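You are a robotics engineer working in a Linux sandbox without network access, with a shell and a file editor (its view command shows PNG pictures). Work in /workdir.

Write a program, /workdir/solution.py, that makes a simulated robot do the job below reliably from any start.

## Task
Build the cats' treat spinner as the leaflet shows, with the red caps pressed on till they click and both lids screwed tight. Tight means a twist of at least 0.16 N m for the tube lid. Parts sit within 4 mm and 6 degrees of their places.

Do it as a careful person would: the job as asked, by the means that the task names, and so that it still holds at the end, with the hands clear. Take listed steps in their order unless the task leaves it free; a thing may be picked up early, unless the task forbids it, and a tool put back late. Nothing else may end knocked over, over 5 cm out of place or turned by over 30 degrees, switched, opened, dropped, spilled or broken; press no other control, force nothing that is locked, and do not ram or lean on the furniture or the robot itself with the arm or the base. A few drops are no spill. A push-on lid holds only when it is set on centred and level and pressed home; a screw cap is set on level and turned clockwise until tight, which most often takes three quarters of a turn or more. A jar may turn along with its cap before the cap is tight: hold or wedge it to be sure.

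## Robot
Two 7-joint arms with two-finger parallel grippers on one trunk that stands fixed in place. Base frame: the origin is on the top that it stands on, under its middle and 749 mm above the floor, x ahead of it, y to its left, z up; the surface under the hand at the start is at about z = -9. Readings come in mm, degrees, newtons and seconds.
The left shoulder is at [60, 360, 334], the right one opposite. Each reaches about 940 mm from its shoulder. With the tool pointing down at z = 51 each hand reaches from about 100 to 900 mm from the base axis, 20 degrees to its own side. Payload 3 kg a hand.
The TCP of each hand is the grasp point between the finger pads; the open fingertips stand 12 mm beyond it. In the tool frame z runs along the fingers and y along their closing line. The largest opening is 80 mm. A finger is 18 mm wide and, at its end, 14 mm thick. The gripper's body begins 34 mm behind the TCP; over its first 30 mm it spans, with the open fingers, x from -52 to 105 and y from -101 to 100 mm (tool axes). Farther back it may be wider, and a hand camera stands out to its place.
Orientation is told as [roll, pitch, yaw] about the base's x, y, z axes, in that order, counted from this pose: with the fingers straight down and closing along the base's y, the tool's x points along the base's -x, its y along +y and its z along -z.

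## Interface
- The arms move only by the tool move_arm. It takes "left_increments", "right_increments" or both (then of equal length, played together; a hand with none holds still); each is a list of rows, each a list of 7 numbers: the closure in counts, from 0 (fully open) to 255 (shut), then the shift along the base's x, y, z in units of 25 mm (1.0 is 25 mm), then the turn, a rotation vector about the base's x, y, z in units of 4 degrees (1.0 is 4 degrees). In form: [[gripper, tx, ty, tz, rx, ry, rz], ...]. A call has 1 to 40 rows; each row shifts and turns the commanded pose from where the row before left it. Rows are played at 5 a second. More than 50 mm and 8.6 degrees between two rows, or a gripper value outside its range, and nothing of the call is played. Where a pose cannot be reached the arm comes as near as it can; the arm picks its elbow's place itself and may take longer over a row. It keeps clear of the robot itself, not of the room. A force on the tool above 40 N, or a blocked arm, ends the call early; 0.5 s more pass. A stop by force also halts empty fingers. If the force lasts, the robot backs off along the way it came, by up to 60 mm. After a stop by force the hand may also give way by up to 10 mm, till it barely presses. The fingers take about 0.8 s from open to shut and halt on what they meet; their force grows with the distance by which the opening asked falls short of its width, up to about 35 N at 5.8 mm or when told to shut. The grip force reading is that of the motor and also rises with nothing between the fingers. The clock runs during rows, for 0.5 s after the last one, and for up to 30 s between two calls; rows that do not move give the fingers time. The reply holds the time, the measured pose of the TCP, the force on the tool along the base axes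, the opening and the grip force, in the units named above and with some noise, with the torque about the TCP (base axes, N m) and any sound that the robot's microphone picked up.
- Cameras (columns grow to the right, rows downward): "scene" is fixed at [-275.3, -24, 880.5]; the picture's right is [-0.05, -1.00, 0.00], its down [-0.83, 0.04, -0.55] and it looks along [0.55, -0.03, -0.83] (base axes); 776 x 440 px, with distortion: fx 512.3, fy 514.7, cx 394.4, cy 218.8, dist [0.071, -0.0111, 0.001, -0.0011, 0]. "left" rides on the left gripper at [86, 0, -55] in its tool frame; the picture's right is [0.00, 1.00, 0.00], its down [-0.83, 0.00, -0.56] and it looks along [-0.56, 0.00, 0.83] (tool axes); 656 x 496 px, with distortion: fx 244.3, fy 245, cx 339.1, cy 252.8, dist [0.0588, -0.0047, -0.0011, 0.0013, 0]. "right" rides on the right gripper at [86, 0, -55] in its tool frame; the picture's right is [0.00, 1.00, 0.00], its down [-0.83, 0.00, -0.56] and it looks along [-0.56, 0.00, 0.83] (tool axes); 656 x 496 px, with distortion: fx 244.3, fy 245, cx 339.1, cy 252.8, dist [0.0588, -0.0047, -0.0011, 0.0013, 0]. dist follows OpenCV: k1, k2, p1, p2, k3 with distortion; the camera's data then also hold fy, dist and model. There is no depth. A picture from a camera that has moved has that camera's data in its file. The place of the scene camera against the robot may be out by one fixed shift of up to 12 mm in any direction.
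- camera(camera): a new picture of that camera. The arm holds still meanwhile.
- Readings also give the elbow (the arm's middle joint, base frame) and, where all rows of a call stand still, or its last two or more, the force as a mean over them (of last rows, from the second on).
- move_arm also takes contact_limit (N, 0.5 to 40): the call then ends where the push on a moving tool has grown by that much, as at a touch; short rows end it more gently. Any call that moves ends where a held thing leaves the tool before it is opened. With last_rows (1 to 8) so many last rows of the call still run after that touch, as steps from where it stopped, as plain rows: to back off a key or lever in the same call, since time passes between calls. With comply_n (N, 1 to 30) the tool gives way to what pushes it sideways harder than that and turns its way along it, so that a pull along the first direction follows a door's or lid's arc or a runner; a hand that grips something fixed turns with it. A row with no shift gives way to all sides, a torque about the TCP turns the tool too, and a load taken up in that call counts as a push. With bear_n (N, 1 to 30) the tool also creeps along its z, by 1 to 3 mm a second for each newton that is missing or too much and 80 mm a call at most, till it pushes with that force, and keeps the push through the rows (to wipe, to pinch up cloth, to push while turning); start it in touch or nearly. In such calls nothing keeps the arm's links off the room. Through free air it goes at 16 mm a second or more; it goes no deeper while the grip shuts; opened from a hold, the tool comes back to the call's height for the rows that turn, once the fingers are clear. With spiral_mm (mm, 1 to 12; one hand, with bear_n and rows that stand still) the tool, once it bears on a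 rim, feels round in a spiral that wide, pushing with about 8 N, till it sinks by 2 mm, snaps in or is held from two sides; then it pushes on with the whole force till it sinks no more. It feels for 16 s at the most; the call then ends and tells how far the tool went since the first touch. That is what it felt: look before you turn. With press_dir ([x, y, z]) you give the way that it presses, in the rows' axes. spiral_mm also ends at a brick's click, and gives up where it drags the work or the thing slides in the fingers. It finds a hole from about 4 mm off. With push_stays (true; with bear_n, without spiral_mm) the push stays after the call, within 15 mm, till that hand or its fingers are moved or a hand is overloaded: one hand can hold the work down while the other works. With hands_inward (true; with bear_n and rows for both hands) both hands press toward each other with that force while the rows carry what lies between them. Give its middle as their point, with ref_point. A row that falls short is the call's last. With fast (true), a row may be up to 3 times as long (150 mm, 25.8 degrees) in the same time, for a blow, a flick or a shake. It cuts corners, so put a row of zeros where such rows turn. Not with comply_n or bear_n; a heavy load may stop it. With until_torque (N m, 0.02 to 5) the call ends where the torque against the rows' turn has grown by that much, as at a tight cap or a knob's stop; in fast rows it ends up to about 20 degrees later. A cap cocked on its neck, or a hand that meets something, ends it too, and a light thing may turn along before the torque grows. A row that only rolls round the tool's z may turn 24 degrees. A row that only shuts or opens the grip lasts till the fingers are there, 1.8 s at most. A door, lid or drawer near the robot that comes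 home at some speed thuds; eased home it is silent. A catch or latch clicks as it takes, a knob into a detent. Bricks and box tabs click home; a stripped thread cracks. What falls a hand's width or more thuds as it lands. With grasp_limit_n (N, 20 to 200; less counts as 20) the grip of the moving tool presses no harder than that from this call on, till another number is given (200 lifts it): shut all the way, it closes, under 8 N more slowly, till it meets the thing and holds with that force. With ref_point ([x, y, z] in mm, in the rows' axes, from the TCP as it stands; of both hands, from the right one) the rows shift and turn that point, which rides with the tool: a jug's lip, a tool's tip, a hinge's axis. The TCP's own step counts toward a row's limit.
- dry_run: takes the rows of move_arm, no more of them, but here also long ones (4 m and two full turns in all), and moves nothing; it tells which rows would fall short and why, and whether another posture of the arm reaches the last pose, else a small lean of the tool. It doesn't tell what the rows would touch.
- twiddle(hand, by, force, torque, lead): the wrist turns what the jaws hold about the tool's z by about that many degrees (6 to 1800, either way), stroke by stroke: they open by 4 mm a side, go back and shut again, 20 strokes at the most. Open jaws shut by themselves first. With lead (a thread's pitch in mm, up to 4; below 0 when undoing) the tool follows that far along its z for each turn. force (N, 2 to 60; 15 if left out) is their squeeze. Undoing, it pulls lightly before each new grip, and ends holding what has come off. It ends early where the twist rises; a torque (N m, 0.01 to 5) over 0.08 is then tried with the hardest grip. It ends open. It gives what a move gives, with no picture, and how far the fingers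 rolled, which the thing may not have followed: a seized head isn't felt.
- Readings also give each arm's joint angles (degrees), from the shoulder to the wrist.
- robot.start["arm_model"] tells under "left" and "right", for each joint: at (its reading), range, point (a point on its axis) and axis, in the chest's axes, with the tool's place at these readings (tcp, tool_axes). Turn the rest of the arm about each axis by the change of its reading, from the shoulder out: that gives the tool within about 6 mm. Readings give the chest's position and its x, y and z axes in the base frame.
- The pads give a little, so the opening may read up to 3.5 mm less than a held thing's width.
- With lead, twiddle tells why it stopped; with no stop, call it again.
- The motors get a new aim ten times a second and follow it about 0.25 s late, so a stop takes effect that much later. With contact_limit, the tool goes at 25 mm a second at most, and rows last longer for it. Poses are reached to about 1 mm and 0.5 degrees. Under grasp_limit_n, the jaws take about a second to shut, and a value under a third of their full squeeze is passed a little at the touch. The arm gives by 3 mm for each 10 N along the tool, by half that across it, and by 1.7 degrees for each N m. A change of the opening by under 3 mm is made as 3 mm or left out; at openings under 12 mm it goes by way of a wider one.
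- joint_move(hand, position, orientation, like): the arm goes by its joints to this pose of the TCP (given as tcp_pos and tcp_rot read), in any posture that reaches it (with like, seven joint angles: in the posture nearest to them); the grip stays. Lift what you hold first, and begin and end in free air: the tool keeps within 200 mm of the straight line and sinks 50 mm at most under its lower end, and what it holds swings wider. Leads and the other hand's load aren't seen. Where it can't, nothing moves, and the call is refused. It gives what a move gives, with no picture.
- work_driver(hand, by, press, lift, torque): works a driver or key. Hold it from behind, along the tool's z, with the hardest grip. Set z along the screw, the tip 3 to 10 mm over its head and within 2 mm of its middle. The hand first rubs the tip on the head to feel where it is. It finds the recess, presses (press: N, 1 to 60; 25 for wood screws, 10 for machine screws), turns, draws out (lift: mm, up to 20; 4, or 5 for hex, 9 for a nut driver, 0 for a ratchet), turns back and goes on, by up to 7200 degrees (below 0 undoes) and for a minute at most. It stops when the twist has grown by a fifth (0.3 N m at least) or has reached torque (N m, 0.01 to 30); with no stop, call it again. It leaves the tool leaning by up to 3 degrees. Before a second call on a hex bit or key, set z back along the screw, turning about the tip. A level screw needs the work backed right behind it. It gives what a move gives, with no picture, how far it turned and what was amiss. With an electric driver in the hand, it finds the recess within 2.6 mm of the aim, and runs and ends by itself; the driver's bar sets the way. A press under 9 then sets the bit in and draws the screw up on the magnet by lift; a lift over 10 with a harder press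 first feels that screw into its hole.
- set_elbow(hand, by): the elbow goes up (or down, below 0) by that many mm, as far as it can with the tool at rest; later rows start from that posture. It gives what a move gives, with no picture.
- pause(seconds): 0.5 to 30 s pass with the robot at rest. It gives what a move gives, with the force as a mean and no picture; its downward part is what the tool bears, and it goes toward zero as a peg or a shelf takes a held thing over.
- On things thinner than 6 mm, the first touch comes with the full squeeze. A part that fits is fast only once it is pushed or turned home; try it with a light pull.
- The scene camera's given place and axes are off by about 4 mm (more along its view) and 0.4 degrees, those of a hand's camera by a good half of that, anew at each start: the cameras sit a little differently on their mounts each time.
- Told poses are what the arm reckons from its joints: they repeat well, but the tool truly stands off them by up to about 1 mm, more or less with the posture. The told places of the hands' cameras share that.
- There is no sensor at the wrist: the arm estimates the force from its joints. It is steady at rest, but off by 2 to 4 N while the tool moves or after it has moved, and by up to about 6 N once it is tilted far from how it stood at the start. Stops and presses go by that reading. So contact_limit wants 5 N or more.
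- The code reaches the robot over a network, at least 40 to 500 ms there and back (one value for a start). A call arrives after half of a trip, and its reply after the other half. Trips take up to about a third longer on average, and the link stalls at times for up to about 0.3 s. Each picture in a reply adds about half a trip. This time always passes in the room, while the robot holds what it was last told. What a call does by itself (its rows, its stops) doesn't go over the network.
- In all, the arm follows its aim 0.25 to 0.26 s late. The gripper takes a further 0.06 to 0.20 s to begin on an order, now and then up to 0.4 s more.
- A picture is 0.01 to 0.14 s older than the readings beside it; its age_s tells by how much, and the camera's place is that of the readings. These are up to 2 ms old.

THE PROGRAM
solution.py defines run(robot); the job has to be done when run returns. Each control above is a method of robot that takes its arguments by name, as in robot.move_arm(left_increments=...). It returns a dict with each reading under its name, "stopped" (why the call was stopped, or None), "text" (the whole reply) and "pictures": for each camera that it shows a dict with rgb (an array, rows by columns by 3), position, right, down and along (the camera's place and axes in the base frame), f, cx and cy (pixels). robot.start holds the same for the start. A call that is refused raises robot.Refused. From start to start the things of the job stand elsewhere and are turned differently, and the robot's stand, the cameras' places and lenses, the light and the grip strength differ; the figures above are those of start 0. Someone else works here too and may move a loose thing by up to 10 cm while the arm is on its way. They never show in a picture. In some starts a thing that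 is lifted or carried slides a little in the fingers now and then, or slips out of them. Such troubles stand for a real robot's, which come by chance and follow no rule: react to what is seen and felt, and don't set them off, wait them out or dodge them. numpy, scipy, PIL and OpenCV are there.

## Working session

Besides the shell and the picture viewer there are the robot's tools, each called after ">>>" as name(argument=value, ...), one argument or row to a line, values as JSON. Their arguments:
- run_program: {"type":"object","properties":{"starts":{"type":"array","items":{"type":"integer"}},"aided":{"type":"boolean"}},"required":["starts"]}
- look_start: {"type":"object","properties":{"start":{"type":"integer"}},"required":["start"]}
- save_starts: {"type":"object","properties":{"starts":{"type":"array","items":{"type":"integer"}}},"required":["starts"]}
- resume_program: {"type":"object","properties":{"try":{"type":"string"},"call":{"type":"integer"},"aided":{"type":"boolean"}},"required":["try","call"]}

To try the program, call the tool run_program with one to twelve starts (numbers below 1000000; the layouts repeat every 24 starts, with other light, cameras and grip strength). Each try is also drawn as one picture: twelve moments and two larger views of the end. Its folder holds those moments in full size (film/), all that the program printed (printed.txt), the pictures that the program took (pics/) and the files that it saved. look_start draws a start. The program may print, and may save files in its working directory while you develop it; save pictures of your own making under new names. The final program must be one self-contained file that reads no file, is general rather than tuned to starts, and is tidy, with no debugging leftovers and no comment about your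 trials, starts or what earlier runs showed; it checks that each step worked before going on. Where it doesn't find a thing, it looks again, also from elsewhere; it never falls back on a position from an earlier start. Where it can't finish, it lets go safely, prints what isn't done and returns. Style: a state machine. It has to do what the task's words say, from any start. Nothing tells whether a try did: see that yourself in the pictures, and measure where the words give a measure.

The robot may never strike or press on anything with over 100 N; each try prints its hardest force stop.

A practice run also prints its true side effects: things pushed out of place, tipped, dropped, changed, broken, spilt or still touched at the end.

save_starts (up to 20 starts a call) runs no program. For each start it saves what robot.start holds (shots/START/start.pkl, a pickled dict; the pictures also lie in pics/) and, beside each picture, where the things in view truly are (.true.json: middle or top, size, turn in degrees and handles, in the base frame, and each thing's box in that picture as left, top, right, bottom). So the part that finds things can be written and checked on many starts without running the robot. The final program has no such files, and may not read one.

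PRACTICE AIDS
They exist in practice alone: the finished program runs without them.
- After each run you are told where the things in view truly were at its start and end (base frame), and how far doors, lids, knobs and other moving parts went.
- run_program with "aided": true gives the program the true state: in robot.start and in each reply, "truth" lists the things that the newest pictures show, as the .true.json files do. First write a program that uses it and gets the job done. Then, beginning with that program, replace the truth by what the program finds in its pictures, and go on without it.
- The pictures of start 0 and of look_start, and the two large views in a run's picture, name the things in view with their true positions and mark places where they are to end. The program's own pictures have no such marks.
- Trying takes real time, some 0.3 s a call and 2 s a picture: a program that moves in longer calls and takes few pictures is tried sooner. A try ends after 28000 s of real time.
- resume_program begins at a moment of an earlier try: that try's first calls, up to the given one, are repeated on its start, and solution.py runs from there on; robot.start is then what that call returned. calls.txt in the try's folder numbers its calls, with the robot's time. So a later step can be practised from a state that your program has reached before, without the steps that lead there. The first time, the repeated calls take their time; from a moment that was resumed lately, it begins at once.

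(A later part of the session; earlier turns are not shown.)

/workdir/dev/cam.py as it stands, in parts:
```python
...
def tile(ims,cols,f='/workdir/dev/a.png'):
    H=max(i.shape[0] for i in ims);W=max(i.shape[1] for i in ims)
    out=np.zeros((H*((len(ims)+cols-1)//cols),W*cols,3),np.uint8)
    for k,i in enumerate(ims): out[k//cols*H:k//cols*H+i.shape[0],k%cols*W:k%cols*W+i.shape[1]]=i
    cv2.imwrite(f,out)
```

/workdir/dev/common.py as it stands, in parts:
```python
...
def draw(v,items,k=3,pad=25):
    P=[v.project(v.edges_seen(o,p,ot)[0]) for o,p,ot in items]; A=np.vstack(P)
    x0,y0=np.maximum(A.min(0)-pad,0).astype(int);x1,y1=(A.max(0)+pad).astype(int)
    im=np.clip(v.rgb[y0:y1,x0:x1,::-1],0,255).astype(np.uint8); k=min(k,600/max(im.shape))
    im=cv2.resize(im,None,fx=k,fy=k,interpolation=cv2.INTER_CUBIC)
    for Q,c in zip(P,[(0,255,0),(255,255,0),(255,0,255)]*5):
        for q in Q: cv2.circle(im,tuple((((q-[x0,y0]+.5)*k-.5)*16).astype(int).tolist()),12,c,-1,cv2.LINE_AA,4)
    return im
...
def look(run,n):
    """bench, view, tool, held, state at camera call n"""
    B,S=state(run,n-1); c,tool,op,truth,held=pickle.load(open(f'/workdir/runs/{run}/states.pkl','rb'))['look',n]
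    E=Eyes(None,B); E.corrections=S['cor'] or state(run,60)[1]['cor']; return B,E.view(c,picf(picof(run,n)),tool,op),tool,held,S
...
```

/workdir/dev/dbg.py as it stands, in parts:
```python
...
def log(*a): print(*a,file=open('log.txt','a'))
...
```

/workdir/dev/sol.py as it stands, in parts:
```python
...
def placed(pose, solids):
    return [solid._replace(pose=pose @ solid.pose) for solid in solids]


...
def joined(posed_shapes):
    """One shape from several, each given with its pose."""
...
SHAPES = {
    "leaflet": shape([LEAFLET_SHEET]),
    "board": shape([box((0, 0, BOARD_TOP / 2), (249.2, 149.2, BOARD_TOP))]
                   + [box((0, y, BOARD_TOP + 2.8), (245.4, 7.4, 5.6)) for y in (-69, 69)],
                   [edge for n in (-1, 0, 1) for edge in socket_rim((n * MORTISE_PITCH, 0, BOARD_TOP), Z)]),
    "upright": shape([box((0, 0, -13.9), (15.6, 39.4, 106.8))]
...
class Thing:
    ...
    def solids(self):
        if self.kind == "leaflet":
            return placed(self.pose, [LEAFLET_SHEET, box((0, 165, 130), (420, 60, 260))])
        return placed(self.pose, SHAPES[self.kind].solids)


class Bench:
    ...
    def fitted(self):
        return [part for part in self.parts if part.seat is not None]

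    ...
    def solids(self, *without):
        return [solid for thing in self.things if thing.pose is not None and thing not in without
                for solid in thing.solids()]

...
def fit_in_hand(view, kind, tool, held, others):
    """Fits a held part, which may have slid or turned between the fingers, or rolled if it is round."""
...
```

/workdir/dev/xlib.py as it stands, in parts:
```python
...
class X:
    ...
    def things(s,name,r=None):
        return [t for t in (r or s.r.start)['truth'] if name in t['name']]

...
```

View /workdir/runs/033_start102/film.png

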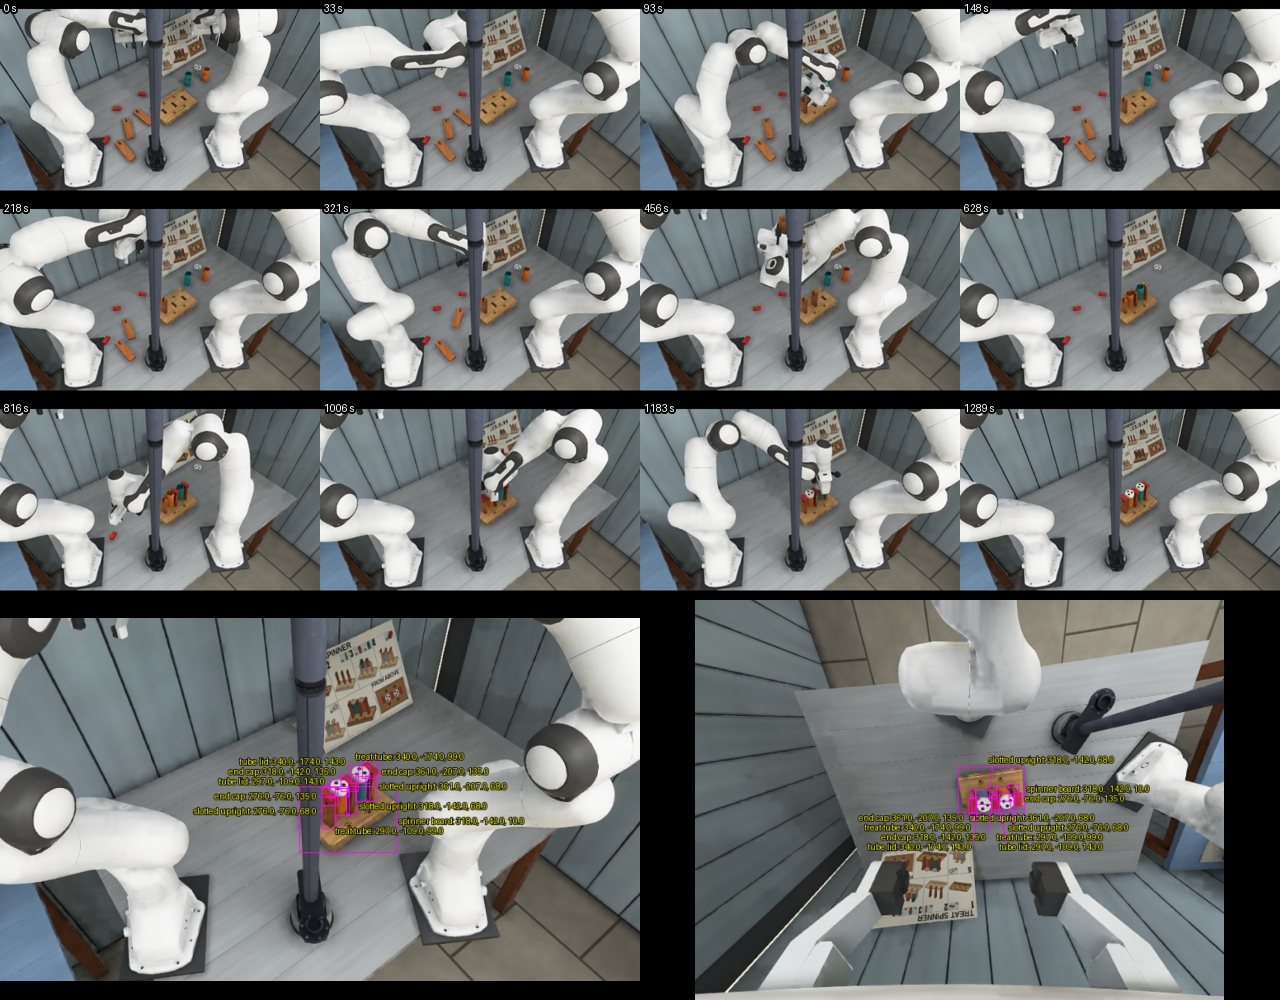

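>>> run_program(
  starts=[106,107,108,109,110,111,112,113,114],
  aided=true,
)

```text
start 106: the program ran to its end; ended at 1065 s after 492 calls; force stops 0; side effects: none; picture: runs/034_start106/film.png
truly, at the start (base frame, mm): spinner board middle [127.0, -101.0, 8.0], turned 33.0 degrees; slotted upright middle [-20.0, 165.0, -1.0], turned 10.0 degrees; slotted upright middle [233.0, 233.0, -1.0], turned 51.0 degrees; slotted upright middle [271.0, 124.0, -1.0], turned 30.0 degrees; treat tube middle [344.0, -215.0, 39.0], turned -79.0 degrees; treat tube middle [493.0, -259.0, 39.0], turned -159.0 degrees; end cap middle [97.0, 179.0, 0.0], turned 6.0 degrees; end cap middle [207.0, 330.0, 0.0], turned 102.0 degrees; end cap middle [394.0, 112.0, 0.0], turned -116.0 degrees; tube lid middle [315.0, 22.0, 0.0], turned -53.0 degrees; tube lid middle [567.0, -416.0, 0.0], turned -122.0 degrees; leaflet middle [706.0, -151.0, 124.0], turned -59.0 degrees
truly, at the end (base frame, mm): spinner board middle [126.0, -103.0, 8.0], turned 31.0 degrees; slotted upright middle [193.0, -63.0, 66.0], turned -149.0 degrees; slotted upright middle [126.0, -103.0, 66.0], turned -149.0 degrees; slotted upright middle [60.0, -144.0, 66.0], turned -149.0 degrees; treat tube middle [160.0, -83.0, 97.0], turned -149.0 degrees; treat tube middle [93.0, -124.0, 97.0], turned -148.0 degrees; end cap middle [193.0, -63.0, 133.0], turned -149.0 degrees; end cap middle [60.0, -144.0, 133.0], turned 31.0 degrees; end cap middle [126.0, -103.0, 133.0], turned -149.0 degrees; tube lid middle [160.0, -83.0, 141.0], turned 121.0 degrees; tube lid middle [93.0, -123.0, 141.0], turned -179.0 degrees

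start 107: the program ran to its end; ended at 932 s after 449 calls; force stops 0; side effects: none; picture: runs/034_start107/film.png
truly, at the start (base frame, mm): spinner board middle [422.0, -41.0, 7.0], turned -141.0 degrees; slotted upright middle [114.0, 182.0, -1.0], turned 73.0 degrees; slotted upright middle [171.0, 92.0, -1.0], turned 38.0 degrees; slotted upright middle [183.0, -106.0, -1.0], turned 45.0 degrees; treat tube middle [341.0, -321.0, 38.0], turned -166.0 degrees; treat tube middle [440.0, -558.0, 38.0], turned 150.0 degrees; end cap middle [450.0, 157.0, -1.0], turned -150.0 degrees; end cap middle [359.0, 198.0, -1.0], turned -163.0 degrees; end cap middle [294.0, -190.0, -1.0], turned 102.0 degrees; tube lid middle [475.0, -204.0, -1.0], turned -13.0 degrees; tube lid middle [437.0, -300.0, -1.0], turned 122.0 degrees; leaflet middle [788.0, -239.0, 123.0], turned -60.0 degrees
truly, at the end (base frame, mm): spinner board middle [426.0, -46.0, 7.0], turned -141.0 degrees; slotted upright middle [426.0, -46.0, 65.0], turned -140.0 degrees; slotted upright middle [366.0, -96.0, 65.0], turned -141.0 degrees; slotted upright middle [486.0, 3.0, 65.0], turned -140.0 degrees; treat tube middle [456.0, -21.0, 96.0], turned -141.0 degrees; treat tube middle [396.0, -71.0, 96.0], turned -140.0 degrees; end cap middle [426.0, -46.0, 132.0], turned 40.0 degrees; end cap middle [486.0, 3.0, 132.0], turned -141.0 degrees; end cap middle [366.0, -96.0, 132.0], turned 39.0 degrees; tube lid middle [396.0, -71.0, 140.0], turned 71.0 degrees; tube lid middle [456.0, -21.0, 140.0], turned -110.0 degrees

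start 108: the program ran to its end; ended at 730 s after 350 calls; force stops 0; side effects: none; picture: runs/034_start108/film.png
truly, at the start (base frame, mm): spinner board middle [375.0, -143.0, 12.0], turned 18.0 degrees; slotted upright middle [284.0, 262.0, 4.0], turned -15.0 degrees; slotted upright middle [295.0, 168.0, 4.0], turned 3.0 degrees; slotted upright middle [297.0, 77.0, 4.0], turned -2.0 degrees; treat tube middle [624.0, -68.0, 43.0], turned 27.0 degrees; treat tube middle [451.0, -438.0, 43.0], turned 115.0 degrees; end cap middle [576.0, 327.0, 4.0], turned -59.0 degrees; end cap middle [435.0, 89.0, 4.0], turned -54.0 degrees; end cap middle [618.0, 26.0, 4.0], turned 41.0 degrees; tube lid middle [185.0, -203.0, 4.0], turned -163.0 degrees; tube lid middle [365.0, -437.0, 4.0], turned 2.0 degrees; leaflet middle [700.0, -363.0, 128.0], turned -89.0 degrees
truly, at the end (base frame, mm): spinner board middle [375.0, -143.0, 12.0], turned 18.0 degrees; slotted upright middle [375.0, -143.0, 70.0], turned -162.0 degrees; slotted upright middle [300.0, -167.0, 70.0], turned -162.0 degrees; slotted upright middle [449.0, -119.0, 70.0], turned -162.0 degrees; treat tube middle [338.0, -155.0, 101.0], turned 18.0 degrees; treat tube middle [412.0, -131.0, 101.0], turned -162.0 degrees; end cap middle [449.0, -119.0, 137.0], turned -162.0 degrees; end cap middle [300.0, -167.0, 137.0], turned -162.0 degrees; end cap middle [375.0, -143.0, 137.0], turned -162.0 degrees; tube lid middle [412.0, -132.0, 145.0], turned -42.0 degrees; tube lid middle [338.0, -155.0, 145.0], turned -162.0 degrees

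start 109: the program ran to its end; ended at 717 s after 357 calls; force stops 0; side effects: none; picture: runs/034_start109/film.png
truly, at the start (base frame, mm): spinner board middle [487.0, -126.0, 7.0], turned 128.0 degrees; slotted upright middle [170.0, 143.0, -2.0], turned 59.0 degrees; slotted upright middle [156.0, -10.0, -2.0], turned 35.0 degrees; slotted upright middle [264.0, -71.0, -2.0], turned 53.0 degrees; treat tube middle [676.0, -222.0, 38.0], turned -129.0 degrees; treat tube middle [789.0, -408.0, 38.0], turned -119.0 degrees; end cap middle [28.0, 142.0, -1.0], turned -60.0 degrees; end cap middle [359.0, 60.0, -1.0], turned 159.0 degrees; end cap middle [257.0, 53.0, -1.0], turned -50.0 degrees; tube lid middle [375.0, -293.0, -1.0], turned -60.0 degrees; tube lid middle [556.0, -452.0, -1.0], turned 56.0 degrees; leaflet middle [856.0, -103.0, 123.0], turned -40.0 degrees
truly, at the end (base frame, mm): spinner board middle [487.0, -126.0, 7.0], turned 128.0 degrees; slotted upright middle [534.0, -188.0, 65.0], turned 128.0 degrees; slotted upright middle [487.0, -126.0, 65.0], turned 128.0 degrees; slotted upright middle [439.0, -65.0, 65.0], turned 128.0 degrees; treat tube middle [511.0, -157.0, 96.0], turned -52.0 degrees; treat tube middle [463.0, -96.0, 96.0], turned -53.0 degrees; end cap middle [439.0, -65.0, 132.0], turned 128.0 degrees; end cap middle [534.0, -188.0, 132.0], turned 128.0 degrees; end cap middle [487.0, -126.0, 132.0], turned -52.0 degrees; tube lid middle [463.0, -96.0, 140.0], turned -52.0 degrees; tube lid middle [510.0, -157.0, 140.0], turned -52.0 degrees

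start 110: the program ran to its end; ended at 1004 s after 508 calls; force stops 0; side effects: none; picture: runs/034_start110/film.png
truly, at the start (base frame, mm): spinner board middle [310.0, -183.0, 15.0], turned 118.0 degrees; slotted upright middle [75.0, 121.0, 7.0], turned 21.0 degrees; slotted upright middle [155.0, 72.0, 7.0], turned 40.0 degrees; slotted upright middle [239.0, 40.0, 7.0], turned 42.0 degrees; treat tube middle [404.0, 19.0, 46.0], turned -164.0 degrees; treat tube middle [385.0, -395.0, 46.0], turned 109.0 degrees; end cap middle [183.0, 257.0, 7.0], turned 17.0 degrees; end cap middle [336.0, 137.0, 7.0], turned 4.0 degrees; end cap middle [471.0, -90.0, 7.0], turned -154.0 degrees; tube lid middle [499.0, -396.0, 7.0], turned -24.0 degrees; tube lid middle [491.0, -530.0, 7.0], turned 11.0 degrees; leaflet middle [742.0, -280.0, 131.0], turned -49.0 degrees
truly, at the end (base frame, mm): spinner board middle [309.0, -183.0, 15.0], turned 117.0 degrees; slotted upright middle [309.0, -183.0, 73.0], turned 117.0 degrees; slotted upright middle [273.0, -114.0, 73.0], turned -63.0 degrees; slotted upright middle [345.0, -253.0, 73.0], turned -63.0 degrees; treat tube middle [327.0, -218.0, 104.0], turned 117.0 degrees; treat tube middle [291.0, -149.0, 104.0], turned 117.0 degrees; end cap middle [273.0, -114.0, 140.0], turned -62.0 degrees; end cap middle [345.0, -253.0, 140.0], turned 117.0 degrees; end cap middle [309.0, -183.0, 140.0], turned -62.0 degrees; tube lid middle [326.0, -218.0, 148.0], turned -92.0 degrees; tube lid middle [291.0, -148.0, 148.0], turned -3.0 degrees

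start 111: the program ran to its end; ended at 914 s after 412 calls; force stops 0; side effects: none; picture: runs/034_start111/film.png
truly, at the start (base frame, mm): spinner board middle [273.0, -179.0, 13.0], turned 178.0 degrees; slotted upright middle [243.0, 188.0, 5.0], turned 1.0 degrees; slotted upright middle [267.0, 67.0, 5.0], turned 13.0 degrees; slotted upright middle [339.0, -11.0, 5.0], turned -6.0 degrees; treat tube middle [482.0, -113.0, 44.0], turned -167.0 degrees; treat tube middle [179.0, -492.0, 44.0], turned 42.0 degrees; end cap middle [494.0, 250.0, 5.0], turned -33.0 degrees; end cap middle [429.0, 91.0, 5.0], turned -63.0 degrees; tube lid middle [374.0, -664.0, 5.0], turned -78.0 degrees; tube lid middle [529.0, -250.0, 5.0], turned 86.0 degrees; leaflet middle [633.0, -526.0, 129.0], turned -90.0 degrees
truly, at the end (base frame, mm): spinner board middle [273.0, -179.0, 13.0], turned 178.0 degrees; slotted upright middle [273.0, -179.0, 71.0], turned 178.0 degrees; slotted upright middle [194.0, -176.0, 71.0], turned 178.0 degrees; slotted upright middle [350.0, -182.0, 71.0], turned 178.0 degrees; treat tube middle [312.0, -180.0, 102.0], turned -2.0 degrees; treat tube middle [233.0, -178.0, 102.0], turned 178.0 degrees; end cap middle [350.0, -182.0, 138.0], turned -2.0 degrees; end cap middle [194.0, -176.0, 138.0], turned -2.0 degrees; end cap middle [273.0, -179.0, 138.0], turned 178.0 degrees; tube lid middle [233.0, -178.0, 146.0], turned 119.0 degrees; tube lid middle [312.0, -180.0, 146.0], turned 178.0 degrees

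start 112: the program ran to its end; ended at 1472 s after 670 calls; force stops 0; side effects: none; picture: runs/034_start112/film.png
truly, at the start (base frame, mm): spinner board middle [562.0, 83.0, 10.0], turned -88.0 degrees; slotted upright middle [205.0, 373.0, 1.0], turned -16.0 degrees; slotted upright middle [422.0, 258.0, 1.0], turned 0.0 degrees; slotted upright middle [385.0, 59.0, 1.0], turned -4.0 degrees; treat tube middle [338.0, -224.0, 41.0], turned -38.0 degrees; treat tube middle [169.0, -207.0, 41.0], turned 29.0 degrees; end cap middle [378.0, 428.0, 2.0], turned 26.0 degrees; end cap middle [158.0, 61.0, 2.0], turned 29.0 degrees; end cap middle [104.0, 108.0, 2.0], turned -166.0 degrees; tube lid middle [396.0, -123.0, 2.0], turned 115.0 degrees; tube lid middle [353.0, -455.0, 2.0], turned 24.0 degrees; leaflet middle [609.0, -336.0, 126.0], turned -92.0 degrees
truly, at the end (base frame, mm): spinner board middle [565.0, 81.0, 10.0], turned -87.0 degrees; slotted upright middle [565.0, 81.0, 68.0], turned 94.0 degrees; slotted upright middle [570.0, 3.0, 68.0], turned -86.0 degrees; slotted upright middle [561.0, 158.0, 68.0], turned 93.0 degrees; treat tube middle [568.0, 41.0, 99.0], turned 93.0 degrees; treat tube middle [563.0, 120.0, 99.0], turned -86.0 degrees; end cap middle [570.0, 3.0, 135.0], turned -86.0 degrees; end cap middle [565.0, 81.0, 135.0], turned -86.0 degrees; end cap middle [561.0, 158.0, 135.0], turned 94.0 degrees; tube lid middle [568.0, 41.0, 143.0], turned 63.0 degrees; tube lid middle [563.0, 120.0, 143.0], turned -54.0 degrees

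start 113: the program ran to its end; ended at 5201 s after 1986 calls; force stops 0; side effects: none; picture: runs/034_start113/film.png
truly, at the start (base frame, mm): spinner board middle [410.0, -163.0, 10.0], turned 98.0 degrees; slotted upright middle [174.0, 188.0, 2.0], turned 10.0 degrees; slotted upright middle [260.0, 119.0, 2.0], turned 27.0 degrees; slotted upright middle [350.0, 15.0, 2.0], turned 24.0 degrees; treat tube middle [308.0, -423.0, 41.0], turned 109.0 degrees; treat tube middle [405.0, -479.0, 41.0], turned 14.0 degrees; end cap middle [455.0, 63.0, 2.0], turned 108.0 degrees; end cap middle [194.0, -108.0, 2.0], turned 29.0 degrees; end cap middle [601.0, 167.0, 2.0], turned 135.0 degrees; tube lid middle [489.0, -386.0, 2.0], turned -143.0 degrees; tube lid middle [501.0, -623.0, 2.0], turned 152.0 degrees; leaflet middle [701.0, -342.0, 127.0], turned -88.0 degrees
truly, at the end (base frame, mm): spinner board middle [409.0, -164.0, 10.0], turned 97.0 degrees; slotted upright middle [409.0, -163.0, 68.0], turned 97.0 degrees; slotted upright middle [399.0, -86.0, 68.0], turned -83.0 degrees; slotted upright middle [419.0, -242.0, 69.0], turned 97.0 degrees; treat tube middle [414.0, -204.0, 100.0], turned -83.0 degrees; treat tube middle [404.0, -124.0, 99.0], turned 97.0 degrees; end cap middle [419.0, -243.0, 136.0], turned 97.0 degrees; end cap middle [399.0, -86.0, 136.0], turned 97.0 degrees; end cap middle [409.0, -163.0, 136.0], turned 97.0 degrees; tube lid middle [473.0, -182.0, 35.0], turned 3.0 degrees; tube lid middle [404.0, -124.0, 143.0], turned 38.0 degrees
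Not done: 1 of the 2 lids screwed tight.
The last setback: one lid is not found.

start 114: the program ran to its end; ended at 1058 s after 435 calls; force stops 0; side effects: none; picture: runs/034_start114/film.png
truly, at the start (base frame, mm): spinner board middle [256.0, -225.0, 8.0], turned -35.0 degrees; slotted upright middle [361.0, 206.0, 0.0], turned 18.0 degrees; slotted upright middle [276.0, 108.0, 0.0], turned 12.0 degrees; slotted upright middle [243.0, -45.0, 0.0], turned 7.0 degrees; treat tube middle [554.0, -217.0, 39.0], turned -75.0 degrees; treat tube middle [507.0, -455.0, 39.0], turned -17.0 degrees; end cap middle [235.0, 279.0, 0.0], turned 146.0 degrees; end cap middle [457.0, -85.0, 0.0], turned -108.0 degrees; end cap middle [419.0, 8.0, 0.0], turned -175.0 degrees; tube lid middle [448.0, -170.0, 0.0], turned -112.0 degrees; tube lid middle [580.0, -342.0, 0.0], turned -90.0 degrees; leaflet middle [777.0, -443.0, 125.0], turned -83.0 degrees
truly, at the end (base frame, mm): spinner board middle [256.0, -225.0, 8.0], turned -36.0 degrees; slotted upright middle [256.0, -225.0, 66.0], turned 144.0 degrees; slotted upright middle [320.0, -271.0, 66.0], turned 144.0 degrees; slotted upright middle [193.0, -179.0, 66.0], turned 144.0 degrees; treat tube middle [289.0, -248.0, 97.0], turned -36.0 degrees; treat tube middle [225.0, -202.0, 97.0], turned 144.0 degrees; end cap middle [193.0, -179.0, 134.0], turned 144.0 degrees; end cap middle [320.0, -271.0, 134.0], turned -36.0 degrees; end cap middle [256.0, -225.0, 134.0], turned 144.0 degrees; tube lid middle [289.0, -248.0, 141.0], turned 24.0 degrees; tube lid middle [225.0, -202.0, 141.0], turned 25.0 degrees
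```

```bash
cd /workdir; cat > dev/S <<'E'
#!/bin/bash
# S run : setbacks and notable lines of all starts of a run
for d in /workdir/runs/$1_start*; do r=$(basename $d); echo "== $r: $(grep -c REFUSED $d/log.txt) refusals $(grep 'FINAL fitted' $d/log.txt) worst $(grep 'FINAL truth' $d/log.txt | tr ' ' '\n' | grep / | sort -n | tail -1)"; /workdir/dev/L $r | grep -E "SETBACK|LOST|pop|NOTE|crack" | sed 's/; the commanded.*//' | cut -c1-${2:-150}; done
E
dev/S 034
```

```text
== 034_start106: 3 refusals FINAL fitted 10 setbacks 1 moves 14 worst 1.2/0/0
#84 172s CHECK (2) 0.85/101 [1.5 1. -0. ] [0.4 0.1 -7.2] err[0.9 0.9 -0.7] tilt0 SETBACK the upright is not seen in its seat
 #135 NOTE fallen upright spot [118. -108. 36.] 5 views ([125.8, -103.9, 66.1]), 0, [-2., -1., 75.])) err[-0.2 -0.9 0.1] tilt0 ['0.77/789']
== 034_start107: 0 refusals FINAL fitted 10 setbacks 1 moves 13 worst 2.1/3/0
#109 215s CHECK (3) 0.27/126 [0.5 -0.6 -0.5] [0.7 0.3 -0.6] err[-3.8 4.7 -0.3] tilt0 SETBACK the upright is not seen in its seat
 NOTE review forgot ['board']
 #155 NOTE fallen upright spot [429. -44. 36.] 6 views ([426.1, -46.4, 64.8]), 0, [0., -0., 73.])) err[0.1 -0.4 -0.2] tilt0 ['0.78/1016']
== 034_start108: 0 refusals FINAL fitted 10 setbacks 0 moves 10 worst 1.3/1/0
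== 034_start109: 0 refusals FINAL fitted 10 setbacks 0 moves 11 worst 1.3/1/0
== 034_start110: 0 refusals FINAL fitted 10 setbacks 2 moves 15 worst 1.1/0/0
#111 191s CARRY (0) SETBACK the right arm finds no way
#393 713s CHECK (5) 0.91/162 [-1.5 -2.9 -5.1] [-0.3 -1.5 58.9] err[-1.1 -2.2 4. ] tilt2 SETBACK the lid is not seen in its seat
 #438 NOTE fallen lid spot [292. -147. 160.] 6 views ([289.4, -148.5, 148.8]), 0, [40., 1., 150.])) err[-0.6 -0.5 0.8] tilt1 ['0.76/979']
== 034_start111: 0 refusals FINAL fitted 10 setbacks 0 moves 13 worst 1.3/0/0
== 034_start112: 2 refusals FINAL fitted 10 setbacks 3 moves 17 worst 1.6/0/0
#92 177s CHECK (3) 0.12/152 [-0.6 2.6 1.6] [-2.2 0.7 -13.3] err[0.1 -12.6 38.7] tilt90 SETBACK the upright is not seen in its seat
 #140 NOTE fallen upright spot [559. 78. 38.] 6 views ([563.8, 95.3, 27. ]), 90, [14., -1., 35.])) err[-0.2 1.3 -1. ] tilt90 ['0.86/875']
#205 408s GRASP (8) SETBACK a move ended early: the held thing left the tool
 #255 NOTE fallen upright spot [371. 122. 14.] 6 views ([381. , 120.9, -0.2]), 90, [50., 180., 8.])) err[-0. 0.9 -1.2] tilt90 ['0.94/1053']
#352 704s CARRY (2) SETBACK the left arm was stopped on its way
 NOTE review forgot ['lid']
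 #398 NOTE fallen tube spot [378. -31. 18.] 6 views ([379.2, -31.3, 15. ]), 90, [-102., 192., 22.])) err[0.2 1.7 -0. ] tilt90 ['0.63/1504']
 #418 NOTE fallen lid spot [403. -121. 14.] 6 views ([405.2, -121.5, 1.2]), 0, [-193., 172., 8.])) err[0.2 1.5 -0.8] tilt0 ['0.90/1000']
== 034_start113: 0 refusals FINAL fitted 9 setbacks 20 moves 11 worst 124.2/167/0
#206 406s GRASP (4) SETBACK the fingers do not get hold of the cap
 NOTE review forgot ['cap']
 #259 NOTE fallen cap spot [398. 67. 13.] 6 views ([397.7, 69.3, 2.6]), 0, [233., -21., 8.])) err[-0.3 0.3 0.6] tilt0 ['0.88/496']
#392 829s SCREW (24) SETBACK the lid cannot be turned: the grip shut on nothing
 NOTE review forgot ['lid']
 #437 NOTE fallen lid spot [594. -189. 33.] 6 views False ['0.44/549']
 #459 NOTE fallen lid spot [647. -449. 141.] 6 views False ['0.33/601']
 #480 NOTE fallen lid spot [596. -393. 38.] 6 views False ['0.33/340']
#480 1046s SEARCH (197) SETBACK one lid is not found
 #527 NOTE fallen lid spot [646. -451. 140.] 6 views False ['0.44/438']
 #548 NOTE fallen lid spot [596. -390. 39.] 6 views False ['0.32/311']
 #569 NOTE fallen lid spot [593. -190. 32.] 6 views False ['0.39/524']
#569 1284s SEARCH (182) SETBACK one lid is not found
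 #616 NOTE fallen lid spot [597. -391. 40.] 6 views False ['0.36/319']
 #637 NOTE fallen lid spot [594. -196. 32.] 6 views False ['0.42/515']
 #659 NOTE fallen lid spot [647. -442. 141.] 6 views False ['0.35/525']
#659 1528s SEARCH (186) SETBACK one lid is not found
 #704 NOTE fallen lid spot [597. -389. 38.] 6 views False ['0.32/375']
 #725 NOTE fallen lid spot [594. -198. 33.] 6 views False ['0.42/544']
 #747 NOTE fallen lid spot [646. -441. 141.] 6 views False ['0.33/470']
#747 1766s SEARCH (180) SETBACK one lid is not found
 #793 NOTE fallen lid spot [596. -405. 39.] 6 views False ['0.32/319']
 #816 NOTE fallen lid spot [645. -450. 136.] 6 views False ['0.37/487']
 #836 NOTE fallen lid spot [593. -191. 32.] 6 views False ['0.44/531']
#836 2004s SEARCH (179) SETBACK one lid is not found
 #879 NOTE fallen lid spot [594. -200. 33.] 6 views False ['0.42/679']
 #900 NOTE fallen lid spot [596. -387. 37.] 6 views False ['0.60/98']
 #921 NOTE fallen lid spot [645. -447. 137.] 6 views False ['0.39/422']
#921 2244s SEARCH (180) SETBACK one lid is not found
 #969 NOTE fallen lid spot [597. -392. 39.] 6 views False ['0.28/263']
 #990 NOTE fallen lid spot [647. -452. 142.] 6 views False ['0.42/476']
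 #1010 NOTE fallen lid spot [594. -200. 33.] 6 views False ['0.42/518']
#1010 2486s SEARCH (187) SETBACK one lid is not found
 #1056 NOTE fallen lid spot [647. -446. 142.] 6 views False ['0.35/424']
 #1077 NOTE fallen lid spot [596. -387. 38.] 6 views False ['0.43/545']
 #1098 NOTE fallen lid spot [594. -200. 32.] 6 views False ['0.42/515']
#1098 2727s SEARCH (188) SETBACK one lid is not found
 #1141 NOTE fallen lid spot [594. -193. 32.] 6 views False ['0.41/523']
 #1165 NOTE fallen lid spot [646. -452. 140.] 6 views False ['0.37/405']
 #1189 NOTE fallen lid spot [596. -400. 39.] 6 views False ['0.39/516']
#1189 2978s SEARCH (188) SETBACK one lid is not found
 #1237 NOTE fallen lid spot [647. -459. 139.] 6 views False ['0.34/121']
 #1258 NOTE fallen lid spot [596. -384. 39.] 6 views False ['0.31/388']
 #1279 NOTE fallen lid spot [594. -198. 33.] 6 views False ['0.43/524']
#1279 3222s SEARCH (178) SETBACK one lid is not found
 #1323 NOTE fallen lid spot [594. -184. 32.] 6 views False ['0.42/544']
 #1345 NOTE fallen lid spot [647. -447. 141.] 6 views False ['0.37/485']
 #1366 NOTE fallen lid spot [648. -511. 141.] 5 views False ['0.47/358']
#1366 3462s SEARCH (173) SETBACK one lid is not found
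 #1410 NOTE fallen lid spot [596. -395. 39.] 6 views False ['0.30/371']
 #1431 NOTE fallen lid spot [593. -199. 31.] 6 views False ['0.44/518']
 #1452 NOTE fallen lid spot [644. -450. 135.] 6 views False ['0.62/29']
#1452 3690s SEARCH (180) SETBACK one lid is not found
 #1498 NOTE fallen lid spot [597. -394. 41.] 6 views False ['0.41/545']
 #1518 NOTE fallen lid spot [594. -197. 33.] 6 views False ['0.41/520']
 #1538 NOTE fallen lid spot [647. -446. 141.] 6 views False ['0.36/577']
#1538 3932s SEARCH (184) SETBACK one lid is not found
 #1583 NOTE fallen lid spot [597. -387. 38.] 6 views False ['0.32/380']
 #1603 NOTE fallen lid spot [647. -458. 139.] 6 views False ['0.42/471']
 #1623 NOTE fallen lid spot [594. -189. 32.] 6 views False ['0.45/545']
#1623 4173s SEARCH (198) SETBACK one lid is not found
 #1669 NOTE fallen lid spot [597. -390. 40.] 6 views False ['0.41/547']
 #1691 NOTE fallen lid spot [646. -469. 140.] 6 views False ['0.37/475']
 #1711 NOTE fallen lid spot [594. -198. 32.] 6 views False ['0.43/516']
#1711 4417s SEARCH (188) SETBACK one lid is not found
 #1757 NOTE fallen lid spot [647. -446. 141.] 6 views False ['0.34/570']
 #1778 NOTE fallen lid spot [594. -195. 34.] 6 views False ['0.44/544']
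 #1799 NOTE fallen lid spot [597. -388. 40.] 6 views False ['0.39/307']
#1799 4661s SEARCH (185) SETBACK one lid is not found
 #1845 NOTE fallen lid spot [597. -393. 39.] 6 views False ['0.24/118']
 #1867 NOTE fallen lid spot [646. -442. 141.] 6 views False ['0.35/402']
 #1888 NOTE fallen lid spot [594. -194. 32.] 6 views False ['0.41/520']
#1888 4904s SEARCH (182) SETBACK one lid is not found
 #1934 NOTE fallen lid spot [597. -389. 39.] 6 views False ['0.31/318']
 #1956 NOTE fallen lid spot [594. -196. 32.] 6 views False ['0.42/517']
 #1982 NOTE fallen lid spot [645. -450. 140.] 6 views False ['0.33/457']
#1982 5163s SEARCH (199) SETBACK one lid is not found
== 034_start114: 0 refusals FINAL fitted 10 setbacks 0 moves 13 worst 1.7/0/0
```

```bash
cd /workdir && dev/L 034_start113 | sed -n '/^ #37[0-9]/,/^#392/p' | cut -c1-210 | tail -12; echo; dev/L 034_start112 | sed -n '/^ #7[0-9]/,/^#92/p' | cut -c1-210| tail -8; echo; dev/L 034_start107 | sed -n '/^ #9[0-9]/,/^#109/p' | cut -c1-210| tail -8; grep "FINAL truth" runs/034_start107/log.txt; cat dev/C
```

```text
 #373 loose lid ([-0. , 0.9, -0. ]), 0.5) err[-0. -0.9 0.9] tilt0
 #376 loose lid ([-0.3, -0.1, -0.2]), -0.4) err[-0.3 -1. 0.7] tilt0
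 #377 mv [489.6 -387.3 9.5] F [0.1 1.2 0.8] o 66.1
 #383 held [0.2 -0.1 -0.4] [-0. 0.3 0. ] ag ['0.82/155', '0.83/510'] err[-0.1 -0. 1. ] tilt0 board [0.2 -0. 0.1] err[0.3 -1.2 1.6] tilt0
 #385 mv [415.6 -203.7 169.9] F [-1.1 -0.9 -1.1] o 49.8 h 14.9
 #387 held [-0.4 -0.3 -0.1] [0. -0.1 -0. ] ag ['0.88/155', '0.71/536'] err[0.6 0.4 0.7] tilt0 board [0.2 -0.1 0.3] err[0.5 -1.3 1.9] tilt0
 #389 mv [417.3 -204.1 158.2] F [1.8 0.6 1.7] o 49.8 h 3.0 ["touch
 #392 twiddle [422.2 -200.4 161.6] F [1.7 -1. -1.6] o 0.0 ['fingers rolled: 9.0', 'strokes: 1', 'stopped: the grip shut on nothing']
#392 829s SCREW (24) SETBACK the lid cannot be turned: the grip shut on nothing

 #78 mv [563.6 81.7 135.3] F [2. 4. 2.] o 40.1 h 27.6
 #80 held [2.5 0. -1.4] [0.3 2.3 -0.2] ag ['0.52/112', '0.90/115'] err[-2.9 34.3 -13.4] tilt33 board [0.2 0.5 -0.1] err[-1. 1.4 -1.6] tilt0
 #81 mv [563.9 79.5 135.3] F [1.8 2. -1. ] o 40.1 h 27.1
 #83 held [-0.7 0. 1.1] [-0.3 3.8 -0.2] ag ['0.53/120', '0.93/112'] err[-2.9 33. -13.7] tilt32 board [0. -0.4 0.3] err[-1. 1. -1.3] tilt0
 #84 mv [564.1 80.5 135.5] F [2. -0.4 -0.7] o 40.1 h 26.7
 #86 held [-1.5 -0.1 0.5] [-0.2 -3.6 -0. ] ag ['0.50/120', '0.89/138'] err[-2.5 26.3 -12.9] tilt33 board [0.1 -0.7 -0. ] err[-0.9 0.4 -1.3] tilt0
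 #88 mv [565.2 81.7 111.7] F [2.8 -1.6 -0.2] o 40.1 h 3.6 ["touch
#92 177s CHECK (3) 0.12/152 [-0.6 2.6 1.6] [-2.2 0.7 -13.3] err[0.1 -12.6 38.7] tilt90 SETBACK the upright is not seen in its seat

 #91 loose upright ([-0.5, 0.2, -0.1]), -0.2) err[0.3 -0.3 -1.2] tilt90
 #92 mv [545.4 -404.6 5.8] F [3.3 -3.6 2.7] o 56.3
 #98 held [0.8 0.3 0.3] [-0. -0.5 -0.2] ag ['0.96/120', '0.90/134'] err[-0.3 -1. -1.2] tilt0 board [-0.1 -0.1 -0.2] err[0.2 -0.5 -0.6] tilt0
 #100 mv [428.2 -36. 130.1] F [3.2 -2. 0.3] o 40.0 h 26.9
 #102 held [0.1 -0.3 -0.4] [0.1 -0. 0.1] ag ['0.93/121', '0.96/137'] err[-0.6 -0.5 -0.2] tilt0 board [0.1 0.1 0.3] err[0.2 -0.3 -0.3] tilt0
 #104 mv [428. -37.1 121.4] F [-0.5 -3. 0. ] o 40.0 h 18.2 ["touch
 #105 mv [432.5 -42.3 103.3] F [-5.6 -2.9 10.3] o 40.0 h 0.2 ['went: [4.4, -5.4, 0.0]']
#109 215s CHECK (3) 0.27/126 [0.5 -0.6 -0.5] [0.7 0.3 -0.6] err[-3.8 4.7 -0.3] tilt0 SETBACK the upright is not seen in its seat
FINAL truth u 0.0/0/1 u 1.1/0/0 u 0.6/0/1 t 0.6/3/0 t 0.6/0/1 c 0.0/0/1 c 0.6/0/0 c 1.1/0/0 l 1.0/0/0 l 2.1/3/0
#!/usr/bin/env python
# C run calls...
import sys,pickle,numpy as np
np.set_printoptions(precision=1,suppress=True,linewidth=200)
S=pickle.load(open(f'/workdir/runs/{sys.argv[1]}/states.pkl','rb'))
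for n in map(int,sys.argv[2:]):
    if ('call',n) not in S: continue
    c,k,R=S['call',n]; s=k.get('hand') or ('left' if 'left_increments' in k else 'right')
    a={x:(np.sum(v,0)[1:]*[25,25,25,4,4,4] if 'incr' in x else np.array(v)) for x,v in k.items() if x not in('hand','orientation')}
    print(n,c,s,*a.values(),'->',R[s+'_tcp_pos'],R[s+'_joint angles'],R[s+'_opening'],{x:v for x,v in R.items() if v and not x.startswith(('left_','right_','chest','truth','time')) and 'allow' not in x})
```

```bash
cd /workdir && dev/L 034_start112 | sed -n '/^#5[0-9].*CHOOSE/,/^ #78/p' | cut -c1-210; dev/L 034_start113 | grep -E "held|CHECK" | sed -n '1,30p' | sed 's/.*\(#[0-9]*\).*\(board.*\)/\1 \2/' | cut -c1-120; dev/C 034_start113 388 389 390 391; cd dev; cat > t46.py <<'E'
from common import *
ims=[]
for run,n in (('034_start112',80),('034_start113',387),('034_start107',102)):
    B,v,tool,held,S=look(run,n); kind=B.things[S['move'][1]].kind; f=fit_in_hand(v,kind,tool,held,B.solids())
    built=[B.board]+B.fitted(); o=joined([(inv(B.board.pose)@t.pose,SHAPES[t.kind]) for t in built])
    ims.append(draw(v,[(SHAPES[kind],f.pose,B.solids()),(o,B.board.pose,placed(f.pose,SHAPES[kind].solids))],3,5))
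tile(ims,3)
E
python t46.py
```

```text
#55 109s CHOOSE (1) upright left seat 1 cost 2.9 slant 45 open 56 at [203. 376.5 1.4]
 #61 loose upright ([0.3, -2.8, -0.1]), 0.1) err[-1.7 0.7 0.2] tilt90
 #64 loose upright ([0.8, -0.3, -0.2]), 0.0) err[-0.9 0.4 0. ] tilt90
 #65 mv [240.3 362.7 8.5] F [0.7 -2.3 0.4] o 55.8
 #73 held [8.5 -0.1 -2.6] [0.5 -3.8 -0.1] ag ['0.49/120', '0.66/110'] err[-0.8 30.7 -17.5] tilt41 board [-0.5 0.4 2.4] err[-2.4 0.8 -2.1] tilt3
#73 139s REPLAN (0) upright left seat 1 cost 0.4 slant 41 open 56 at False
 #76 held [-0.6 -0. 0.1] [0.2 -0.7 -0. ] ag ['0.48/120', '0.88/112'] err[-0.9 30.5 -14.5] tilt36 board [3.3 -1.9 -2.3] err[-1.2 1. -1.4] tilt0
 #78 mv [563.6 81.7 135.3] F [2. 4. 2.] o 40.1 h 27.6
#521 1052s CHOOSE (0) cap left seat 0 cost 2.1 slant 0 open 62 at [376.4 430.6 1.9]
 #529 REFUSED left [376 431 123] [-123 58 92 163 -77 60 63] [-114 58 91 156 -70 66 62] it found no way there; nothing moved
 #531 REFUSED left [376 431 123] [-127 34 99 165 -61 39 54] [-124 39 97 163 -63 45 56] it found no way there; nothing moved
 #536 loose cap ([0.4, -3.2, -0.1]), 1.2) err[-1.2 -0.6 -0.1] tilt0
 #539 loose cap ([0.4, 0.3, -0.1]), 0.0) err[-0.8 -0.3 -0.3] tilt0
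 #540 mv [377.3 427.9 8. ] F [2.3 0.8 -0.6] o 62.6
 #546 held [-0.8 0. 0.3] [-0.1 1.1 0. ] ag ['0.98/44', '0.85/531'] err[0.4 -0.3 -0.9] tilt0 board [-0.7 1.3 -0.2] err[0.1 1.4 -0.8] tilt0
 #548 mv [570.5 5.1 156.3] F [1.1 -0.6 0.4] o 46.2 h 15.7
 #550 held [0.1 0.1 -0.3] [-0. 0.2 -0. ] ag ['0.95/43', '0.77/382'] err[-0.5 0.5 -0.4] tilt1 board [-0. -0.2 -0. ] err[0.1 1.2 -0.8] tilt0
 #552 mv [569.7 4.3 141.9] F [2.1 -0.1 4.8] o 46.2 h 1.6
 #554 mv [570.7 4. 140.6] F [-1.6 0.7 17. ] o 46.2 h 0.3 ['heard: snap']
#555 1120s PRESS (10) 
#559 1125s CHECK (3) 0.94/70 [0.2 0.4 -0.1] [-0. -0.6 0.5] err[-0.1 1.3 -0.8] tilt0
#559 1125s CHOOSE (3) lid left seat 0 cost 0.3 slant 0 open 65 at [405.2 -121.5 1.2]
 #563 loose lid ([0. , -0.2, 0. ]), 0.2) err[0.2 1.2 -0.8] tilt0
 #566 loose lid ([-0. , 0.3, 0. ]), 0.0) err[0.2 1.5 -0.7] tilt0
 #567 mv [405.4 -121.4 7.6] F [1.1 -1.5 -0.7] o 65.3
 #573 held [-0.1 -0.2 -0.1] [0. 0.3 0. ] ag ['0.95/154', '0.75/573'] err[-0.2 -0.1 -0. ] tilt0 board [0.1 -0.1 0.5] err[0.1 1.1 -0.4] tilt0
 #575 mv [567.8 42.9 168.1] F [1. -0.4 -1.2] o 49.3 h 15.1
 #577 held [0.3 -0.3 0.2] [0.1 0.1 0. ] ag ['0.89/154', '0.78/449'] err[-0.4 0.1 -0.3] tilt1 board [-0.3 0. -0.1] err[-0.2 1.1 -0.5] tilt0
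 #579 mv [567.4 43. 153.5] F [1.2 -0.7 1.1] o 49.3 h 0.5
 #582 twiddle [567. 42.7 151.7] F [2.9 -0.3 -1.2] o 74.1 ['fingers rolled: 54.0', 'strokes: 1']
 #584 twiddle [567.5 43.8 151.1] F [0.2 -2. -0.9] o 74.5 ['fingers rolled: 54.0', 'strokes: 1']
 #586 twiddle [567.3 42.9 150.8] F [0. 0.3 -0.8] o 74.5 ['fingers rolled: 54.0', 'strokes: 1']
 #588 twiddle [567. 42.9 151.1] F [0.7 0.8 0.2] o 74.5 ['fingers rolled: 54.0', 'strokes: 1']
 #590 twiddle [567.4 42.9 150.8] F [1.7 -0.7 -0.8] o 74.1 ['fingers rolled: 54.0', 'strokes: 1']
 #592 twiddle [567.4 42.6 151.1] F [2.9 0.6 0.5] o 74.5 ['fingers rolled: 54.0', 'strokes: 1']
 #594 twiddle [566.9 42.8 150.8] F [1.9 -1.3 -0.1] o 74.5 ['fingers rolled: 54.0', 'strokes: 1']
 #596 twiddle [566.9 43.1 151.2] F [1.7 -1.2 -2.8] o 74.1 ['fingers rolled: 54.0', 'strokes: 1']
 #598 twiddle [567.1 42.5 151.1] F [1.5 -0.7 -1. ] o 74.5 ['fingers rolled: 54.0', 'strokes: 1']
 #600 twiddle [566.9 43.8 150.2] F [0.5 0.4 -1.1] o 74.5 ['fingers rolled: 54.0', 'strokes: 1']
 #602 twiddle [566.8 43.1 152.9] F [1.2 0.1 -1.6] o 74.5 ['fingers rolled: 25.0', 'strokes: 2', 'stopped: the twist at the wrist rose to the torque asked for']
 #604 twiddle [567.1 43.5 152.5] F [1.8 -0.5 0. ] o 74.5 ['fingers rolled: 9.0', 'strokes: 2', 'stopped: the twist at the wrist rose to the torque asked for']
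#604 1286s SCREW (135) 
#608 1292s CHECK (7) 0.91/160 [0.7 1.2 -4.9] [-1.1 -0.1 59.5] err[-0.8 1.2 3.5] tilt1
#608 1292s CHOOSE (2) lid right seat 1 cost 2.6 slant 0 open 65 at [354.2 -452.8 1.3]
 #615 loose lid ([-0.5, -2.7, -0.1]), -0.5) err[0.8 -0.5 -0.8] tilt0
 #618 loose lid ([0.4, -0. , -0.2]), 0.2) err[1.2 -0.5 -1. ] tilt0
 #619 mv [355. -455.7 7.6] F [-1.1 0.7 0. ] o 65.3
 #626 held [0. -0.2 2.4] [0.2 0.1 0. ] ag ['0.95/154', '0.67/527'] err[-0. 1. -0.4] tilt0 board [-0.2 0.1 0.1] err[-0.4 1.2 -0.4] tilt0
 #628 mv [562.3 121.4 170.1] F [0.1 -0.7 1.1] o 49.0 h 14.5
 #630 held [0.1 0.2 -0.1] [0. -0. 0.] ag ['0.92/154', '0.71/429'] err[0.6 1.3 -0.3] tilt0 board [-0.2 -0. 0.2] err[-0.6 1.2 -0.3] tilt0
 #632 mv [562.1 122.3 156.1] F [0.1 0. 2.3] o 49.0 h 0.4
 #635 twiddle [562.2 121.2 151.2] F [-0.3 0.7 -0.8] o 74.5 ['fingers rolled: 54.0', 'strokes: 1']
 #637 twiddle [562.3 121.4 151.7] F [-1.1 -0.2 -2.4] o 74.5 ['fingers rolled: 54.0', 'strokes: 1']
 #639 twiddle [562. 120.8 151.2] F [-0.3 0.3 -1.6] o 74.1 ['fingers rolled: 54.0', 'strokes: 1']
 #641 twiddle [562.1 120.9 152.2] F [-1.6 -1. -0.3] o 74.5 ['fingers rolled: 54.0', 'strokes: 1']
 #643 twiddle [561.9 120.8 150.4] F [-0.7 -0.7 0.5] o 74.5 ['fingers rolled: 54.0', 'strokes: 1']
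 #645 twiddle [562.3 120.4 151.6] F [0.4 -1.7 0.2] o 74.1 ['fingers rolled: 54.0', 'strokes: 1']
 #647 twiddle [562.4 121.4 151.6] F [-0.1 -1.6 0.8] o 74.5 ['fingers rolled: 54.0', 'strokes: 1']
 #649 twiddle [561.8 121.1 151.5] F [-0.5 0.4 -0.2] o 74.5 ['fingers rolled: 54.0', 'strokes: 1']
 #651 twiddle [561.4 121.2 150.9] F [1.1 -1.5 2.1] o 74.5 ['fingers rolled: 54.0', 'strokes: 1']
 #653 twiddle [563. 120.8 151.5] F [1.1 0.4 -0.5] o 74.1 ['fingers rolled: 54.0', 'strokes: 1']
 #655 twiddle [562.5 121.1 152.3] F [0.3 0.6 -0.1] o 75.1 ['fingers rolled: 30.0', 'strokes: 2', 'stopped: the twist at the wrist rose to the torque asked for']
 #657 twiddle [562. 121.6 153.2] F [-0.8 0.3 0.2] o 74.5 ['fingers rolled: 16.0', 'strokes: 2', 'stopped: the twist at the wrist rose to the torque asked for']
#657 1461s SCREW (137) 
#661 1467s CHECK (4) 0.94/157 [-0.3 -1.4 -5.2] [-0.7 -0.3 62.7] err[-1. 1.2 3.7] tilt0
#661 1467s CHOOSE (0) 
FINAL fitted 10 setbacks 3 moves 17
FINAL truth u 0.0/0/1 u 0.9/0/1 u 0.9/0/0 t 1.4/0/0 t 0.1/0/1 c 0.9/0/1 c 0.0/0/1 c 0.9/0/1 l 1.6/0/0 l 0.8/0/0
#664 1471s FINISH (3) 
#42 board [0.6 -0.8 -0.1] err[1. -1.7 1.3] tilt0
#46 board [0.1 0. -0.2] err[1.1 -1.7 1.1] tilt0
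#54 118s CHECK (3) 0.84/112 [0.5 0.1 0.2] [0.5 -0.4 -0.4] err[2. -1.4 1.1] tilt0
#70 board [-1.9 1.5 0.3] err[-0.8 -0.3 1.4] tilt0
#74 board [0.1 -0. -0.3] err[-0.7 -0.3 1.1] tilt0
#81 170s CHECK (4) 0.81/112 [1.1 -0.9 0.2] [-0. -0.1 0.7] err[-0.7 -0.3 1.1] tilt0
#97 board [0.1 0.1 0.3] err[-0.6 -0.1 1.4] tilt0
#101 board [0.3 0. -0.4] err[-0.3 -0.1 1. ] tilt0
#108 219s CHECK (4) 0.83/105 [1.3 -0.9 0.3] [-0. -0.2 -3.7] err[-0. -0.4 1. ] tilt0
#128 board [0.7 -1.3 0.6] err[0.4 -1.4 1.6] tilt0
#132 board [-1. 0.4 -0.2] err[-0.6 -1. 1.4] tilt0
#139 284s CHECK (3) 0.79/198 [-0.6 -0.2 -0.5] [0.1 0.2 -2. ] err[0.4 -0.3 1.4] tilt0
#155 board [0.1 0.6 0.1] err[-0.4 -0.4 1.6] tilt0
#159 board [0.2 -0.6 -0.9] err[-0.2 -0.9 0.7] tilt0
#166 342s CHECK (5) 0.78/217 [0. 0.5 -0.4] [1.2 0.4 -0.1] err[-0.7 -0.5 0.7] tilt1
#180 board [0.1 1. 0.7] err[-0. 0. 1.4] tilt0
#184 board [0.1 -1.1 -0.6] err[0. -1. 0.9] tilt0
#187 board [0. 0.2 -0.1] err[0.1 -0.8 0.8] tilt0
#196 390s CHECK (3) 0.91/70 [-0.6 -0.1 0. ] [-0.4 0.6 0.3] err[0.1 0.2 -0.2] tilt0
#274 board [-0.3 1.3 0.5] err[-0.2 0.5 1.3] tilt0
#278 board [0.2 0.1 0.2] err[0. 0.5 1.5] tilt0
#281 board [-0.1 -0.1 -0. ] err[-0. 0.4 1.5] tilt0
#290 559s CHECK (4) 0.97/78 [-1.8 -0.1 -0.8] [-0.2 0.4 -0.3] err[0. 1.7 0.5] tilt0
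#304 board [-0.2 -0.3 -0.5] err[-0.3 0.1 0.9] tilt0
#308 board [-0.1 -0.2 -0.2] err[-0.4 -0. 0.7] tilt0
#318 604s CHECK (3) 0.90/70 [-0.5 0.1 -0. ] [-0.1 0.3 -0.1] err[-0.4 0.7 -0.3] tilt0
#334 board [0.5 -1. 1.2] err[0.1 -1. 1.9] tilt0
#338 board [-0. -0.2 -0.4] err[0.1 -1.2 1.5] tilt0
#369 775s CHECK (8) 0.94/159 [1.3 0.4 -5.2] [-0.6 -0.4 60.1] err[1. -1.5 5.5] tilt0
#383 board [0.2 -0. 0.1] err[0.3 -1.2 1.6] tilt0
388 move_arm right [ 0.1 -0.3 -3.8 -0.1  0.1 -0.1] -> [415.7, -203.6, 165.6] [10.1, -9.2, 14.4, 157.6, 4.6, 31.9, -77.4] 49.8 {}
389 move_arm right [  0.1  -0.3 -11.4   0.2  -0.4   0. ] 7 -> [417.3, -204.1, 158.2] [10.0, -8.0, 14.3, 158.2, 4.7, 29.1, -77.6] 49.8 {'stopped': "stopped in row 7 (right hand): the force on the tool changed by as much as was asked; the commanded pose now lies on the row's line, as far along as the tool got", 'stopped in row 7 (right hand)': "the force on the tool changed by as much as was asked; the commanded pose now lies on the row's line, as far along as the tool got"}
390 move_arm right [0 0 0 0 0 0] -> [416.0, -204.7, 158.1] [10.0, -7.9, 14.3, 158.1, 4.5, 29.8, -77.5] 61.6 {}
391 move_arm right [-0.4  1.8 -4.2 -0.1 -0.3 26.8] -> [416.0, -202.8, 153.8] [12.7, -7.1, 11.7, 158.3, 3.6, 28.5, -103.6] 61.6 {}
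```

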